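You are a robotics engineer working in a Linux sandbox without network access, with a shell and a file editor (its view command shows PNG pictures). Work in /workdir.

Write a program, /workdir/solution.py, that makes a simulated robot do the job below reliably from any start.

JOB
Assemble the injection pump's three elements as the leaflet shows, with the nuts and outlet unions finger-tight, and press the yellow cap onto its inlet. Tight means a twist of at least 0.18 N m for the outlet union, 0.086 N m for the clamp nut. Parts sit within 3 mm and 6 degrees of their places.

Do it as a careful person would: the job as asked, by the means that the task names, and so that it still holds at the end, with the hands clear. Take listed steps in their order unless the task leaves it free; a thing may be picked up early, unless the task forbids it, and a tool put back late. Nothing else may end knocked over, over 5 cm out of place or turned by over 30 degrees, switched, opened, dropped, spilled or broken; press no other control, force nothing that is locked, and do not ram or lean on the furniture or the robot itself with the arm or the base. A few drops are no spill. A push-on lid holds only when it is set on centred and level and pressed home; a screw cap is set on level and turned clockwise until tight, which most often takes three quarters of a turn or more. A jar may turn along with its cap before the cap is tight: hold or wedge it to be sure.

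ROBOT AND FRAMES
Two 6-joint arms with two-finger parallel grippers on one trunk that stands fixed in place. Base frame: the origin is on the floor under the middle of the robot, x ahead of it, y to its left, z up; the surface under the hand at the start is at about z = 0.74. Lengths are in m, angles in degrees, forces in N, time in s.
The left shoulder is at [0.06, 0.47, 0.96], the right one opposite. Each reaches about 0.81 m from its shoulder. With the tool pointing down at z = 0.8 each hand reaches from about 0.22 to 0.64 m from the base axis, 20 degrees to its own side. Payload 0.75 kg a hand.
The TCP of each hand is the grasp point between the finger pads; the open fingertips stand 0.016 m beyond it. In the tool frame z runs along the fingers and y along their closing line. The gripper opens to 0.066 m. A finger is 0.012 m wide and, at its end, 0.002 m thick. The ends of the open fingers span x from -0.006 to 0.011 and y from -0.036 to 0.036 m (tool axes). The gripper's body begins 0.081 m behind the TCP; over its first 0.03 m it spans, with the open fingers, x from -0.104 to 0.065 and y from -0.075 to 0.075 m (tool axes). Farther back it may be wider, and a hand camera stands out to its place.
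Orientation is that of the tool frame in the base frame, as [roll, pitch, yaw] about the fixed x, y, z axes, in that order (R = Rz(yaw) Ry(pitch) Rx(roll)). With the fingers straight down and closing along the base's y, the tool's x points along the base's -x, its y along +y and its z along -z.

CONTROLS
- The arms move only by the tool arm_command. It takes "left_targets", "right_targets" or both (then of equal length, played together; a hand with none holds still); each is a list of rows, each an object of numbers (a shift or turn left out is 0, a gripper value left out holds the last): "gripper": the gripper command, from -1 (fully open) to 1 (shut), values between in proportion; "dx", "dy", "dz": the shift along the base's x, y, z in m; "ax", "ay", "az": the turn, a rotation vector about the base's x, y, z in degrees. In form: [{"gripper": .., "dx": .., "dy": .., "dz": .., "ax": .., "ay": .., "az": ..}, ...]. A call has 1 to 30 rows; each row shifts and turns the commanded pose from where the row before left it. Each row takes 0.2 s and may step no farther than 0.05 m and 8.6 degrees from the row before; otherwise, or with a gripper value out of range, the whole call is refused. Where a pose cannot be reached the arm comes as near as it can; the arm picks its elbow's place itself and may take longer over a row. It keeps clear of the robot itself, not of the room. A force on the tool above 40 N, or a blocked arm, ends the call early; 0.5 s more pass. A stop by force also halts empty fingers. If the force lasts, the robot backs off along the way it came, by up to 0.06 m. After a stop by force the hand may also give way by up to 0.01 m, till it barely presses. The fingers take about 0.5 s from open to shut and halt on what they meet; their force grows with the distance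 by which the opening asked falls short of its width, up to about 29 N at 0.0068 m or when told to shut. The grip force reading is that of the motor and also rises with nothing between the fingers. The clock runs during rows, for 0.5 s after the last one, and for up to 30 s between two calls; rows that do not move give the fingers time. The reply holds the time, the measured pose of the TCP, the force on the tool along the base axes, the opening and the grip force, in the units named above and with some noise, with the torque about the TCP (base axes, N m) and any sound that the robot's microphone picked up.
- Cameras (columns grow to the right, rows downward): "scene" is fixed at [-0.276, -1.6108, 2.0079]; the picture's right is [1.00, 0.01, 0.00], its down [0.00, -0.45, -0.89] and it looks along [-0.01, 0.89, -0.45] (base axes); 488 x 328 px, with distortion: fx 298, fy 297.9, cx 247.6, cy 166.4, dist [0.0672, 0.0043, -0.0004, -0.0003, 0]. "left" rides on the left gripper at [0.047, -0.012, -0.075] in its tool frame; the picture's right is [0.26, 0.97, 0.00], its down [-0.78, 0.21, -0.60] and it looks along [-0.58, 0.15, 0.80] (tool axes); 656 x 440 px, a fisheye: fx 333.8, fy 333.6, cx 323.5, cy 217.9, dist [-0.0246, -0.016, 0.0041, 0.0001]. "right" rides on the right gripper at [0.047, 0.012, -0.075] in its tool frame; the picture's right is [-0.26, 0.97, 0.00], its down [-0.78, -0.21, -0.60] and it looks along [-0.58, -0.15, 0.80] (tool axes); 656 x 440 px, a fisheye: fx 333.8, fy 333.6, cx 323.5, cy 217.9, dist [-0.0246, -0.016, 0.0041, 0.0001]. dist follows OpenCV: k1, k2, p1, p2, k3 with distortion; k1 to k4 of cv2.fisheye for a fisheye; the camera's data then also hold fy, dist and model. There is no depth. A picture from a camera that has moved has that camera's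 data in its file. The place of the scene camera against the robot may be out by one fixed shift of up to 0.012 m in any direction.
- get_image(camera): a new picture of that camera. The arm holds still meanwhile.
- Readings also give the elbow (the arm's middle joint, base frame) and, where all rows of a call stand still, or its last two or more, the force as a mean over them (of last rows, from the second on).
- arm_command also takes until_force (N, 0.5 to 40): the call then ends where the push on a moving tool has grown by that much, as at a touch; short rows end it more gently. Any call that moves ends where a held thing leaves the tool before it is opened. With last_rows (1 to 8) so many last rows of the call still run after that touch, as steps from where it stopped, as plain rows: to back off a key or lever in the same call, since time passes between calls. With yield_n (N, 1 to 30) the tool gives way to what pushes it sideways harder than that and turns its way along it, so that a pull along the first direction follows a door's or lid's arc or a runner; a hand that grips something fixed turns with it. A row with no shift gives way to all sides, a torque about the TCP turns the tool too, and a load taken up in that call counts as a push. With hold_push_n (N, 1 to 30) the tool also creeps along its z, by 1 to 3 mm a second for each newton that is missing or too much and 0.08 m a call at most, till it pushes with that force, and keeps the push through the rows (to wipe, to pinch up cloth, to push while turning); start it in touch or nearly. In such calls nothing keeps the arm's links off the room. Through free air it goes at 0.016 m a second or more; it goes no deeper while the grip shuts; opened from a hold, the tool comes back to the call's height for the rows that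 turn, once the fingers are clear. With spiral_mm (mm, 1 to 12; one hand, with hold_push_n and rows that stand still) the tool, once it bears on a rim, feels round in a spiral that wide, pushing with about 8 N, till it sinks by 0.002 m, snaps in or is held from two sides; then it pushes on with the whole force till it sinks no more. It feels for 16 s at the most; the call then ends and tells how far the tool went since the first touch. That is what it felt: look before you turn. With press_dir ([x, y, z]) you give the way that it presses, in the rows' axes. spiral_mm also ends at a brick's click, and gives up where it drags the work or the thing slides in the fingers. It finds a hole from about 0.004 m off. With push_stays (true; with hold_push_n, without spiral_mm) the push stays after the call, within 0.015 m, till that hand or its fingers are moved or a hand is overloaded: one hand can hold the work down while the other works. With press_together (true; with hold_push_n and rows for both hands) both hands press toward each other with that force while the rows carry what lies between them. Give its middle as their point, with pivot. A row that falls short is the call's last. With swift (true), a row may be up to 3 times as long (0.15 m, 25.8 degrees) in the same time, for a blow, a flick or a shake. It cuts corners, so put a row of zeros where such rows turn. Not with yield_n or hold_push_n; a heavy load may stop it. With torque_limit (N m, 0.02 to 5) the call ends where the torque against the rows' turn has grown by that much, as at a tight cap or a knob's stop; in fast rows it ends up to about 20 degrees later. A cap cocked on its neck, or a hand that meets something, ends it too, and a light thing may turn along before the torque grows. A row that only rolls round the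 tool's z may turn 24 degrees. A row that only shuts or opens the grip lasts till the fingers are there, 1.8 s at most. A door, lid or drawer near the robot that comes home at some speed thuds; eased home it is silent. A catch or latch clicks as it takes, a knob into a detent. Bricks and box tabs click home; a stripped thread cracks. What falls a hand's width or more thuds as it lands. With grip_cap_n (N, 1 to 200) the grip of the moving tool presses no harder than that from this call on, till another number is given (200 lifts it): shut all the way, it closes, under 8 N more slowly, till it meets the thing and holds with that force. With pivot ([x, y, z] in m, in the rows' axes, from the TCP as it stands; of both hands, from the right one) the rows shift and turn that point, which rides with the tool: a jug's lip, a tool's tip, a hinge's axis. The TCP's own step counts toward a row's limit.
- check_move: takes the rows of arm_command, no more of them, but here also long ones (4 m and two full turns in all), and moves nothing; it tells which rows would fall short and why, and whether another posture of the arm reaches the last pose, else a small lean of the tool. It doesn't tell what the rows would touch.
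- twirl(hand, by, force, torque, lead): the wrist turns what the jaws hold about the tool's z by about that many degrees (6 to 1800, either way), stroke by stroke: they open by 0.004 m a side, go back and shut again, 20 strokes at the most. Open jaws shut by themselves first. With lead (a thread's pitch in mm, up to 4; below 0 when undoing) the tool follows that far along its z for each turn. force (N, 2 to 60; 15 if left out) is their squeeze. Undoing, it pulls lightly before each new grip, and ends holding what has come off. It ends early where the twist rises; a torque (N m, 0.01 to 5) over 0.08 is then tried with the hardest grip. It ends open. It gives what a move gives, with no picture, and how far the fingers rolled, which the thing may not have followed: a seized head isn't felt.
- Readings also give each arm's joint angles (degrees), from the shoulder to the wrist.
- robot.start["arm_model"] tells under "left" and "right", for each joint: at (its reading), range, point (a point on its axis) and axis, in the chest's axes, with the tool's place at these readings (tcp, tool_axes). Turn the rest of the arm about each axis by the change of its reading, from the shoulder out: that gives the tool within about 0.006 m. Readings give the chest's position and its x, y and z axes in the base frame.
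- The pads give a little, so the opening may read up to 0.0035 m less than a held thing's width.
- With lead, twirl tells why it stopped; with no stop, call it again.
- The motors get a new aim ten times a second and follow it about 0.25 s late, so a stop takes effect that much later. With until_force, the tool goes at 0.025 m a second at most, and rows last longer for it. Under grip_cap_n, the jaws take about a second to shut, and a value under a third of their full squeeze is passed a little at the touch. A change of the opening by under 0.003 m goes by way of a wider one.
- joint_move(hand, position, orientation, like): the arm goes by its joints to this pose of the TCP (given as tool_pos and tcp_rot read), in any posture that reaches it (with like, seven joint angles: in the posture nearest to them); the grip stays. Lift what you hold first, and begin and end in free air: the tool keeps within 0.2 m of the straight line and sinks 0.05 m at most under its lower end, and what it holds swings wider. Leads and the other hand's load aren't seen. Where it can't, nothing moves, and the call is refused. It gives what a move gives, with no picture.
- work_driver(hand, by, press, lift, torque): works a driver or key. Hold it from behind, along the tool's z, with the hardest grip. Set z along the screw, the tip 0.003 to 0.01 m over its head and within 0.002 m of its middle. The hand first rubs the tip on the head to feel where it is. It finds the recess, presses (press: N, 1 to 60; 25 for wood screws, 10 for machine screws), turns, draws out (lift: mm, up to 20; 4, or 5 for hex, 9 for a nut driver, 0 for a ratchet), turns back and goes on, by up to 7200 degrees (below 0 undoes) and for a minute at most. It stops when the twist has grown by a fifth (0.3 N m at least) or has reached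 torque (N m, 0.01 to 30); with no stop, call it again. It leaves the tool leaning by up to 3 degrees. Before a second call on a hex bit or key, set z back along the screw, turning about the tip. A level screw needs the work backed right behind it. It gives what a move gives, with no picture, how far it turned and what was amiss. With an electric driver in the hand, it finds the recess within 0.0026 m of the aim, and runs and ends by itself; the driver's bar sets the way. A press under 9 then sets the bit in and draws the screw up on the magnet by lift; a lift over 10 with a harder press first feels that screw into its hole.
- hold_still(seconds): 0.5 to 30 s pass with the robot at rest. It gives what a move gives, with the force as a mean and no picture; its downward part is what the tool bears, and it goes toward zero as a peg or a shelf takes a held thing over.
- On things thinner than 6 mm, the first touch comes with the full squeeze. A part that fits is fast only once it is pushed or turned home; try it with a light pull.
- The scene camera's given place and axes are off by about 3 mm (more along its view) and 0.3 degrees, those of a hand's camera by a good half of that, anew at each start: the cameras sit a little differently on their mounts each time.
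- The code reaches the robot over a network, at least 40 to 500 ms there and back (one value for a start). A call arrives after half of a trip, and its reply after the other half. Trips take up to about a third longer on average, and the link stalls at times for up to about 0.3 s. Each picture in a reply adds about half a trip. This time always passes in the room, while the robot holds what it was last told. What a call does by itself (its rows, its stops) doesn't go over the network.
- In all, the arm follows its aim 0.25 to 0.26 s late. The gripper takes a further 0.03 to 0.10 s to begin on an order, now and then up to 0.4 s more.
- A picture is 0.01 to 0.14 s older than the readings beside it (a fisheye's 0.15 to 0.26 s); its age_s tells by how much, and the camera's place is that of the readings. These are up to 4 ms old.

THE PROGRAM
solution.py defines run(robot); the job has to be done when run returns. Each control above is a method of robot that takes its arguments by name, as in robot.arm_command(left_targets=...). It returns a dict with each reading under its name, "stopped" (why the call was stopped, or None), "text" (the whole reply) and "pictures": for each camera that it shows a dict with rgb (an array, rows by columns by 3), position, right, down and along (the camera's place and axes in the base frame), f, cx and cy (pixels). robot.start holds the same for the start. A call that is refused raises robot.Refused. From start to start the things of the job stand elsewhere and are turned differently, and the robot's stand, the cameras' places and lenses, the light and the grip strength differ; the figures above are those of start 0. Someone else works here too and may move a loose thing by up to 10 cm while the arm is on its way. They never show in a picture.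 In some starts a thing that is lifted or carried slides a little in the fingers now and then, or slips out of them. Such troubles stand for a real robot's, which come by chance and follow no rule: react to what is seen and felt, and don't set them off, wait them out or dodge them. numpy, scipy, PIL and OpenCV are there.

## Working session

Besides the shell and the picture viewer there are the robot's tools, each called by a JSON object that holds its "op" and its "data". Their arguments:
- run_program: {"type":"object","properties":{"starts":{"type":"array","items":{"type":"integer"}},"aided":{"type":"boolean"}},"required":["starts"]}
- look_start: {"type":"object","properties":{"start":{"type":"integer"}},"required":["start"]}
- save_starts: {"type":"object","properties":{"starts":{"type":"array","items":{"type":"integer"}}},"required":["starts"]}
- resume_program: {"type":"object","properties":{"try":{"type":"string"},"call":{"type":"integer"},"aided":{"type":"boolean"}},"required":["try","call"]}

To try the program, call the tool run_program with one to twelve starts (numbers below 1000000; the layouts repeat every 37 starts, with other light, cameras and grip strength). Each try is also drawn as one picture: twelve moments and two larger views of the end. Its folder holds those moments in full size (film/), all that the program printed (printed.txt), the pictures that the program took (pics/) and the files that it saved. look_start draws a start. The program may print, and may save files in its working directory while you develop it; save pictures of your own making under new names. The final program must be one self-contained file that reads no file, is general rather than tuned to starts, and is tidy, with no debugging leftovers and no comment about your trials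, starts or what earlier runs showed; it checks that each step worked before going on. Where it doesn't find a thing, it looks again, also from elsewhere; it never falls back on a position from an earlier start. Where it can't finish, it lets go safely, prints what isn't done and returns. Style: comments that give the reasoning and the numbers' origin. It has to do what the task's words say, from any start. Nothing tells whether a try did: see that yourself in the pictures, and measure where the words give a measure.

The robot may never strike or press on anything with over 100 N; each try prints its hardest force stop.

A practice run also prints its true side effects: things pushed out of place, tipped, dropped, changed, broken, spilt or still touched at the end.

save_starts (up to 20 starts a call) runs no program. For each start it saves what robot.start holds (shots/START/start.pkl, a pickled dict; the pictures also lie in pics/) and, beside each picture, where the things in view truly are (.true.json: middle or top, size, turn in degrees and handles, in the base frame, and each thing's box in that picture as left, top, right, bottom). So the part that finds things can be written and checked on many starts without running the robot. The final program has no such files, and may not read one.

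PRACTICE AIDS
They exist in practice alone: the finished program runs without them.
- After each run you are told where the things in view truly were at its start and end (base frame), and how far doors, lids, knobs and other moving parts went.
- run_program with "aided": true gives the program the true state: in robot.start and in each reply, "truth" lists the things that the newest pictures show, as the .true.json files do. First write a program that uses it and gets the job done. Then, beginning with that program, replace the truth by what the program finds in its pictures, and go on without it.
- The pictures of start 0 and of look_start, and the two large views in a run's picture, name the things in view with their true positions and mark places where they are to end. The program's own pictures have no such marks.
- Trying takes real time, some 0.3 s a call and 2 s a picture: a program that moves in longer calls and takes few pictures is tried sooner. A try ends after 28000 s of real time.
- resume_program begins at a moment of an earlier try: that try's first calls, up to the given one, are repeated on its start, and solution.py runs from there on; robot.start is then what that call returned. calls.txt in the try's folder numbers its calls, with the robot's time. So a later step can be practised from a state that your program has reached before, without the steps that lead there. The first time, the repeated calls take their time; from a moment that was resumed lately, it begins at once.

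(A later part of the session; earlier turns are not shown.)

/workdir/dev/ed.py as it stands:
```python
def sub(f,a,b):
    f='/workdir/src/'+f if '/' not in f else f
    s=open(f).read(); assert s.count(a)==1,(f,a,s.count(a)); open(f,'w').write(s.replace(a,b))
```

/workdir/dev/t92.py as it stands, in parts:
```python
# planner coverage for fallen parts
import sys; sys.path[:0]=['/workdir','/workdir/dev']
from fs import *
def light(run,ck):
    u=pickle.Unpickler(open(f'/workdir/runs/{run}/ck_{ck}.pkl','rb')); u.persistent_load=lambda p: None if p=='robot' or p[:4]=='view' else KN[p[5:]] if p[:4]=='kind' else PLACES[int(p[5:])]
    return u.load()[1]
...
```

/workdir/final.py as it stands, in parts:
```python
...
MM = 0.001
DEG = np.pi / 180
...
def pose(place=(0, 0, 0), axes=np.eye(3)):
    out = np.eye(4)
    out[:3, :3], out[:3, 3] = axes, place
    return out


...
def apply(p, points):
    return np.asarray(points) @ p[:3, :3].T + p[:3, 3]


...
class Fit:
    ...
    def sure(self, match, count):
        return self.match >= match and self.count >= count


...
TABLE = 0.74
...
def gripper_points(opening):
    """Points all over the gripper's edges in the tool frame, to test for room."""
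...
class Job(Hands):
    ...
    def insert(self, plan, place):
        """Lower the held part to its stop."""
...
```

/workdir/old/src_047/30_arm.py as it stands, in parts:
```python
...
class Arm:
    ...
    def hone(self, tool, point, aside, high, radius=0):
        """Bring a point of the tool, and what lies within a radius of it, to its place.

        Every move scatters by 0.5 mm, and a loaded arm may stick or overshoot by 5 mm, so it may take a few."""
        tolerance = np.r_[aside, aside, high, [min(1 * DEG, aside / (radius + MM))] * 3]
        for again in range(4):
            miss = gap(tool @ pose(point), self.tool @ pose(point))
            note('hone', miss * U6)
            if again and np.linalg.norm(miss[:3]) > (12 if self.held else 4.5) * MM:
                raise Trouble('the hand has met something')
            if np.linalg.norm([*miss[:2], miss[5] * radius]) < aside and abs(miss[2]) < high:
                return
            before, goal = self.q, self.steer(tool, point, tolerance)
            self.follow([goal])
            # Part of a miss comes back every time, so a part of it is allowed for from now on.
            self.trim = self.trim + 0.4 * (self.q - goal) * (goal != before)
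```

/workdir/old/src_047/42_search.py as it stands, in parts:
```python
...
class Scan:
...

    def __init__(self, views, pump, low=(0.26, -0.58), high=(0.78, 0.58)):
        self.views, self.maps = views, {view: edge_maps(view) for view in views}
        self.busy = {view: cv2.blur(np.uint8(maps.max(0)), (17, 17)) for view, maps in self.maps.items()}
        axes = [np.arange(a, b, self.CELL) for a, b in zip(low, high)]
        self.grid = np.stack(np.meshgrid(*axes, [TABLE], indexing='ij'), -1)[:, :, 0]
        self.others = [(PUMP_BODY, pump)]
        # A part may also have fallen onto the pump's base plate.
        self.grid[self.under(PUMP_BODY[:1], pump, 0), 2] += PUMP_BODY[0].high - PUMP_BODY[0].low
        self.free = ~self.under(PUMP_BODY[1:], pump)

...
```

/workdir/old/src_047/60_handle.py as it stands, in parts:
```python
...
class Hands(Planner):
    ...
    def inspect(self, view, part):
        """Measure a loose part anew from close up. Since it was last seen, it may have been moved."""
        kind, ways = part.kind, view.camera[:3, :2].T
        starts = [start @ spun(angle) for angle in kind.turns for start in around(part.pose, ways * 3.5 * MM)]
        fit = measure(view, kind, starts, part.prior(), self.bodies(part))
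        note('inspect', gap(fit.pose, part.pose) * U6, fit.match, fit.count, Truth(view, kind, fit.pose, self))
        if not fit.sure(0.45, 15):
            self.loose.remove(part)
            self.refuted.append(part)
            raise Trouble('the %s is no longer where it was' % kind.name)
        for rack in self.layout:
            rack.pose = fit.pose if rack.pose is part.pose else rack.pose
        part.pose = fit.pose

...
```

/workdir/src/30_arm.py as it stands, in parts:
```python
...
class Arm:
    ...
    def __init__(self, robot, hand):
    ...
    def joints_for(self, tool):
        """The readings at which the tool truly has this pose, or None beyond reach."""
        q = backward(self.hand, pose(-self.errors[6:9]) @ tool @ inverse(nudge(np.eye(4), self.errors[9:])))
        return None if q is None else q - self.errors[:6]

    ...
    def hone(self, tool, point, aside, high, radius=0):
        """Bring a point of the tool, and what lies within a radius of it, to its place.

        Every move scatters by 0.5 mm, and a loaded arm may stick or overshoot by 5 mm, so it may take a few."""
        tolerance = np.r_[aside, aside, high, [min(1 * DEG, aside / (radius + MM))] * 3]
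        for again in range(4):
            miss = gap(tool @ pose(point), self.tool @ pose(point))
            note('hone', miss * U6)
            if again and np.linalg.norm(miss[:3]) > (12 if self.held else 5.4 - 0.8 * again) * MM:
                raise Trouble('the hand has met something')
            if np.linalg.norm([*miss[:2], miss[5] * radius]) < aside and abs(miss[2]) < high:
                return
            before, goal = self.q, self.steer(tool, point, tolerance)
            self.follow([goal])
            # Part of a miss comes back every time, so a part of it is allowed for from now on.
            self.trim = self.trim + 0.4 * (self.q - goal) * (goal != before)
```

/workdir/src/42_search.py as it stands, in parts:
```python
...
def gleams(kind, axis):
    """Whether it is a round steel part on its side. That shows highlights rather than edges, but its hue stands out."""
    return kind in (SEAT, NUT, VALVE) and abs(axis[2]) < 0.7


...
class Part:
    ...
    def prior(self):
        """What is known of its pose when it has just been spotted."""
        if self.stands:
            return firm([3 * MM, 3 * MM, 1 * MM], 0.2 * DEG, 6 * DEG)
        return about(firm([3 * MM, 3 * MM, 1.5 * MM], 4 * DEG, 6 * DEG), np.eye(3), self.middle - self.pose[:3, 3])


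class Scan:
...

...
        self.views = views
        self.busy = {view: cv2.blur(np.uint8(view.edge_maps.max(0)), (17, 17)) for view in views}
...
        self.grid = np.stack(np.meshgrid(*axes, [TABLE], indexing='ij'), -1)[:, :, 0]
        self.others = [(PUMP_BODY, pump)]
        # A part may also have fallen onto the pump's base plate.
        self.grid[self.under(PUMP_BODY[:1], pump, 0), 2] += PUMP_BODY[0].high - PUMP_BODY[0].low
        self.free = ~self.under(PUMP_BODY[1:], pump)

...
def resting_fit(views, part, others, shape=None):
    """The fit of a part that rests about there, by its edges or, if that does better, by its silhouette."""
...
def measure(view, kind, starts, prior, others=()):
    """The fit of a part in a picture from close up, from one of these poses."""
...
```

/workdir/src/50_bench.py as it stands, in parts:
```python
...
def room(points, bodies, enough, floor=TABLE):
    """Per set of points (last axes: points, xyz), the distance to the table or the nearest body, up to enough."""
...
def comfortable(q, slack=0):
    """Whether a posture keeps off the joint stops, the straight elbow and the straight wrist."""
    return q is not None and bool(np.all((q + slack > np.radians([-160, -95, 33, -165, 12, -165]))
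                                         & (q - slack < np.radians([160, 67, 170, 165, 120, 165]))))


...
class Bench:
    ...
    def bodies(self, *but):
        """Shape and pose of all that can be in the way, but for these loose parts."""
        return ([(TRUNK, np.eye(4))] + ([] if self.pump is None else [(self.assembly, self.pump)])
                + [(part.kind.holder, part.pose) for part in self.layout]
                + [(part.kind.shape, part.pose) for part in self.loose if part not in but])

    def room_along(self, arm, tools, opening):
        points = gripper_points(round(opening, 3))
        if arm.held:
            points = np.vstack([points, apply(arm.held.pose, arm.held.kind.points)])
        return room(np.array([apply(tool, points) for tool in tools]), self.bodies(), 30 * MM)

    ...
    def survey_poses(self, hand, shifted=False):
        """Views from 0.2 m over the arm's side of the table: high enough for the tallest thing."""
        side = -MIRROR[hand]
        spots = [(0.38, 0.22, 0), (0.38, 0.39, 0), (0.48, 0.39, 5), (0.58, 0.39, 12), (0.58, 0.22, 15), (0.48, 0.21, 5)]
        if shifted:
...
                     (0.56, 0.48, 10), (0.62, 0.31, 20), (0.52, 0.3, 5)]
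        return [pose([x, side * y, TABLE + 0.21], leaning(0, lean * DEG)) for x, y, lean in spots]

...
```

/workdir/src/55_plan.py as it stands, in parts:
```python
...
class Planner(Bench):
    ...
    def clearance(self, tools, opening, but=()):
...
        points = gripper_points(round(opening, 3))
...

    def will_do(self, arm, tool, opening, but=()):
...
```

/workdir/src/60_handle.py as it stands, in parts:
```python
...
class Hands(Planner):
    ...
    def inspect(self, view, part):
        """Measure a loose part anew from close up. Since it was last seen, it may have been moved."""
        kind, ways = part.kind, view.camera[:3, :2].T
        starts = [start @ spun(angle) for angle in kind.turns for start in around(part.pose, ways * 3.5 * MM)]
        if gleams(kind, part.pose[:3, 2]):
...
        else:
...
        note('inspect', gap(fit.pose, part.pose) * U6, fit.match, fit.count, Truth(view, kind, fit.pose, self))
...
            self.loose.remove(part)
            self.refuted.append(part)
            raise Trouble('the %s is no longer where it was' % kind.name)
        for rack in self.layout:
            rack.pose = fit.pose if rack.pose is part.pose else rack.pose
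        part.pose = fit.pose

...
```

```bash
cd /workdir && cat > /tmp/e11.py <<'EOF'
import sys; sys.path.insert(0,'/workdir/dev')
from ed import sub
sub('55_plan.py','''        points = gripper_points(round(opening, 3))
        floor = TABLE - 5 * MM * (points[:, 2] > 0)       # only the fingertips may brush the table
        return room(np.array([apply(tool, points) for tool in tools]), self.bodies(*but), 8 * MM, floor).min()
''','''        """The gripper's room in these poses. The fingertips may come close to the table, but not bear on it."""
        points = gripper_points(round(opening, 3))
        placed, floor = np.array([apply(tool, points) for tool in tools]), TABLE - 5 * MM * (points[:, 2] > 0)
        return min(room(placed, self.bodies(*but), 8 * MM, floor).min(), 2 * MM + 3 * (placed[..., 2].min() - TABLE))
''')
sub('30_arm.py',"(12 if self.held else 4.5) * MM:","(12 if self.held else 5.4 - 0.8 * again) * MM:")
sub('60_handle.py','''        if gleams(kind, part.pose[:3, 2]):
            fit = resting_fit([view], part, self.bodies(part))
        else:
            fit = measure(view, kind, starts, part.prior(), self.bodies(part))
''','''        if gleams(kind, part.pose[:3, 2]):
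            fit, least = resting_fit([view], part, self.bodies(part)), 0.3
        else:
            fit, least = measure(view, kind, starts, part.prior(), self.bodies(part)), 0.45
''')
sub('60_handle.py',"if not fit.sure(0.45, 15):","if not fit.sure(least, 15):")
sub('42_search.py',"def __init__(self, views, pump, low=(0.26, -0.58), high=(0.78, 0.58)):","def __init__(self, views, pump):")
sub('42_search.py',"axes = [np.arange(a, b, self.CELL) for a, b in zip(low, high)]","axes = np.arange(0.21, 0.78, self.CELL), np.arange(-0.62, 0.62, self.CELL)      # all within reach")
sub('50_bench.py','''        spots = [(0.38, 0.22, 0), (0.38, 0.39, 0), (0.48, 0.39, 5), (0.58, 0.39, 12), (0.58, 0.22, 15), (0.48, 0.21, 5)]
        if shifted:
            spots = [(0.33, 0.08, 0), (0.33, 0.3, 0), (0.42, 0.49, 0), (0.56, 0.48, 10), (0.62, 0.31, 20), (0.52, 0.3, 5)]
''','''        spots = [(0.38, 0.22, 0), (0.38, 0.39, 0), (0.48, 0.39, 5), (0.58, 0.39, 12), (0.58, 0.22, 15), (0.48, 0.21, 5)]
        if shifted:
            spots = [(0.33, 0.08, 0), (0.28, 0.14, -15), (0.28, 0.38, -15), (0.33, 0.3, 0), (0.42, 0.49, 0),
                     (0.56, 0.48, 10), (0.62, 0.31, 20), (0.52, 0.3, 5)]
''')
EOF
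python3 /tmp/e11.py; python3 build.py; cat > dev/t98.py <<'EOF'
from t92 import *
B=light('048_start17','p02')
for h,a in B.arms.items():
    for t in B.survey_poses(h,True): print(h,t[:2,3],comfortable(a.joints_for(t)),a.joints_for(t)/DEG,B.room_along(a,[t],0.066))
EOF
cd dev; python3 t98.py | head -4; (OMP_NUM_THREADS=1 python3 t92.py VALVE,SEAT 1 8 >/tmp/o0 & OMP_NUM_THREADS=1 python3 t92.py SPRING,NUT 1 8 > /tmp/o1; wait; cat /tmp/o0 /tmp/o1); cd ..; awk 'length>120{print FILENAME": "FNR": "$0}' final.py
```

```text
left [0.33 0.08] True [55.15 25.24 75.76  0.82 77.9  57.79] [0.03]
left [0.28 0.14] True [50.41 16.59 90.59 12.45 81.53 50.57] [0.03]
left [0.28 0.38] True [ 18.39  -8.56 122.86   5.63  78.95  19.6 ] [0.03]
left [0.33 0.3 ] True [ 32.17  -3.09 115.39   0.84  66.64  34.78] [0.03]
 valve 23 10 [446. 187.] top -57 room 30 [l -6.2 pick 7.5 w12 ->79] [l 4.7 pick 6.6 w12 ->5] UP 2s
 valve 26 9 [359. 147.] top -112 room 30 FIT 8.8 0s
 valve 26 11 [517. 307.] top -57 room 1 [l -6.1 pick -2.4 w12 ->5] UP 1s
 valve 21 10 [469. 325.] top 151 room 6 FIT 2.5 0s
 valve 26 11 [407. 257.] top 14 room 30 FIT 9.5 0s
 valve 22 9 [434. 385.] top -166 room 30 FIT 6.7 0s
 valve 21 11 [521. 324.] top 16 room 7 FIT 5.5 0s
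 valve 25 10 [438. 218.] top -120 room 30 FIT 8.4 0s
e seat 22 6 [601. 243.] top 114 room 14 [l 4.8 pick 6.0 w15 ->28] UP 1s
e seat 22 6 [523. 289.] top 102 room 1 [l other 10.2 pick 6.5 w15 ->0] [l -17.8 pick -2.9 w22 ->102] [l -6.6 pick 6.5 w15 ->28] UP 4s
e seat 21 7 [693. 286.] top -175 room 7 NONE 1s
e seat 25 8 [569. 325.] top -79 room 30 [l 4.2 pick 6.5 w15 ->28] UP 1s
e seat 20 7 [701. 118.] top 46 room 30 NONE 0s
e seat 25 7 [599. 224.] top 143 room 20 [l 4.8 pick 6.0 w15 ->28] UP 1s
e seat 22 6 [531. 390.] top -179 room 9 [l -2.9 pick 0.3 w15 ->28] UP 1s
e seat 21 6 [537. 298.] top -63 room 12 [l 4.3 pick 6.9 w15 ->28] UP 1s
spring 23 13 [ 432. -326.] top -57 room 30 FIT 5.2 0s
spring 26 12 [ 497. -162.] top -145 room 13 [r -4.4 pick -1.4 w12 ->18] UP 1s
spring 22 13 [ 353. -208.] top -7 room 30 FIT 3.4 0s
spring 22 14 [ 481. -223.] top 65 room 30 [r -8.2 pick 3.1 w12 ->90] [l 2.5 pick 4.6 w12 ->18] UP 2s
spring 20 14 [ 514. -246.] top -161 room 30 [r 2.5 pick 4.2 w12 ->18] UP 1s
spring 29 13 [ 534. -228.] top -152 room 22 [r -4.8 pick -1.5 w12 ->18] UP 1s
spring 26 12 [ 465. -176.] top 151 room 27 FIT 4.5 0s
spring 26 14 [ 408. -191.] top 14 room 30 [r -3.2 pick -0.3 w12 ->18] UP 1s
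mp nut 25 5 [ 447. -301.] top -78 room 30 [r -1.2 pick 6.0 w14 ->39] UP 1s
mp nut 20 4 [ 355. -336.] top -166 room 30 [r -5.7 pick 1.0 w14 ->39] UP 1s
mp nut 21 4 [ 598. -387.] top 16 room 24 [r -7.4 pick 7.5 w18 ->104] [l -1.5 pick 4.2 w14 ->39] UP 2s
mp nut 26 5 [ 445. -350.] top 6 room 30 [r 0.6 pick 5.9 w14 ->39] UP 1s
mp nut 21 5 [ 579. -376.] top 4 room 30 [r -7.5 pick 7.2 w18 ->104] [l 0.5 pick 4.2 w14 ->39] UP 2s
mp nut 20 4 [ 429. -381.] top 87 room 30 [r -1.0 pick 6.2 w14 ->39] UP 1s
mp nut 20 4 [ 415. -405.] top -79 room 30 [r -1.2 pick 6.0 w14 ->39] UP 1s
mp nut 26 5 [ 477. -321.] top -31 room 9 [r -4.4 pick 1.9 w14 ->39] UP 1s
final.py: 646:               holds=[(54, 30), (8, 22)], look=((-1, 0.5), (-3, -0.25)), falls=(82, 0, 180), rest=6, mass=0.22, period=180,
final.py: 648:               sign=[Prism(0, 35, 22, **LOW), Prism(35, 43, 32, **PLAIN), Prism(43, 60, 30, holes=[(0, 0, 22.4)], **TOP)])
final.py: 803:             whole = [*np.linalg.norm(gap(forward(self.hand, aim), before).reshape(2, 3), axis=1), np.abs(aim - last).max()]
final.py: 939:         spread = 2 * np.linalg.inv(fit.information + np.eye(6)) + lever @ np.linalg.inv(firm(0.2 * MM, 0.04 * DEG)) @ lever.T
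final.py: 988:     """Points about a part's middle, in and just round its silhouette from this slope, and weights that contrast them."""
final.py: 1377:         for swing, lean, roll in ((0, 35, -35), (28, 44, 0), (-18, 46, -10), (-25, 38, 30), (15, 38, 30), (10, 42, -20)):
final.py: 1739:             if all(map(comfortable, map(arm.joints_for, (porch, front)))) and self.room_along(arm, [porch], arm.width) > 20 * MM:
final.py: 1821:         arm.hone(tool(place.entry + 4 * MM), arm.held.pose[:3, 3], 0.6 * MM, 2 * MM, place.kind.radius * place.kind.keyed)
final.py: 1844:         starts = [pump @ lifted(place.pose, height) @ spun(yaw) for height in np.arange(0, place.entry + 2 * MM, 2.5 * MM)
final.py: 1868:             back = self.swing(arm, placed, plan.grip, wrap(heading_of(arm.tool) - heading_of(placed @ plan.grip)), first)
final.py: 2137:         print('Stopped: %s. Not done: %s.' % (trouble, ', '.join(place.name for place in PLACES if place not in job.built)))
```

```bash
cd /workdir && ls && wc -l src/* final.py && awk 'length>120 {print FILENAME": "FNR": "$0}' final.py
```

```text
__pycache__
build.py
dev
final.py
lib.py
mont.py
old
onefile.py
pics
runs
shots
solution.py
src
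start0
tab.py
   177 src/10_kin.py
   160 src/20_shape.py
   103 src/22_view.py
   109 src/24_fit.py
   133 src/26_models.py
   205 src/30_arm.py
    84 src/40_calib.py
   250 src/42_search.py
   239 src/50_bench.py
   187 src/55_plan.py
   261 src/60_handle.py
   254 src/70_job.py
  2138 final.py
  4300 total
final.py: 646:               holds=[(54, 30), (8, 22)], look=((-1, 0.5), (-3, -0.25)), falls=(82, 0, 180), rest=6, mass=0.22, period=180,
final.py: 648:               sign=[Prism(0, 35, 22, **LOW), Prism(35, 43, 32, **PLAIN), Prism(43, 60, 30, holes=[(0, 0, 22.4)], **TOP)])
final.py: 803:             whole = [*np.linalg.norm(gap(forward(self.hand, aim), before).reshape(2, 3), axis=1), np.abs(aim - last).max()]
final.py: 939:         spread = 2 * np.linalg.inv(fit.information + np.eye(6)) + lever @ np.linalg.inv(firm(0.2 * MM, 0.04 * DEG)) @ lever.T
final.py: 988:     """Points about a part's middle, in and just round its silhouette from this slope, and weights that contrast them."""
final.py: 1377:         for swing, lean, roll in ((0, 35, -35), (28, 44, 0), (-18, 46, -10), (-25, 38, 30), (15, 38, 30), (10, 42, -20)):
final.py: 1739:             if all(map(comfortable, map(arm.joints_for, (porch, front)))) and self.room_along(arm, [porch], arm.width) > 20 * MM:
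final.py: 1821:         arm.hone(tool(place.entry + 4 * MM), arm.held.pose[:3, 3], 0.6 * MM, 2 * MM, place.kind.radius * place.kind.keyed)
final.py: 1844:         starts = [pump @ lifted(place.pose, height) @ spun(yaw) for height in np.arange(0, place.entry + 2 * MM, 2.5 * MM)
final.py: 1868:             back = self.swing(arm, placed, plan.grip, wrap(heading_of(arm.tool) - heading_of(placed @ plan.grip)), first)
final.py: 2137:         print('Stopped: %s. Not done: %s.' % (trouble, ', '.join(place.name for place in PLACES if place not in job.built)))
```

```bash
cd /workdir && cat build.py && cat dev/ed.py && free -m
```

```text
import glob,re
text=''.join(open(f).read() for f in sorted(glob.glob('/workdir/src/*.py')))
open('/workdir/lib.py','w').write(text)
text=text.replace('def note(*words):\n    pass\n\n\n','')
text=''.join(l for l in text.splitlines(True) if not re.match(r'\s*note(_trouble)?\(',l))
text=re.sub(r'\n+(# -{20,} )',r'\n\n\n\1',text)
open('/workdir/final.py','w').write(text)
compile(text,'final','exec')
def sub(f,a,b):
    f='/workdir/src/'+f if '/' not in f else f
    s=open(f).read(); assert s.count(a)==1,(f,a,s.count(a)); open(f,'w').write(s.replace(a,b))
               total        used        free      shared  buff/cache   available
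Mem:            3984         386        2956          13         904        3597
Swap:              0           0           0
```

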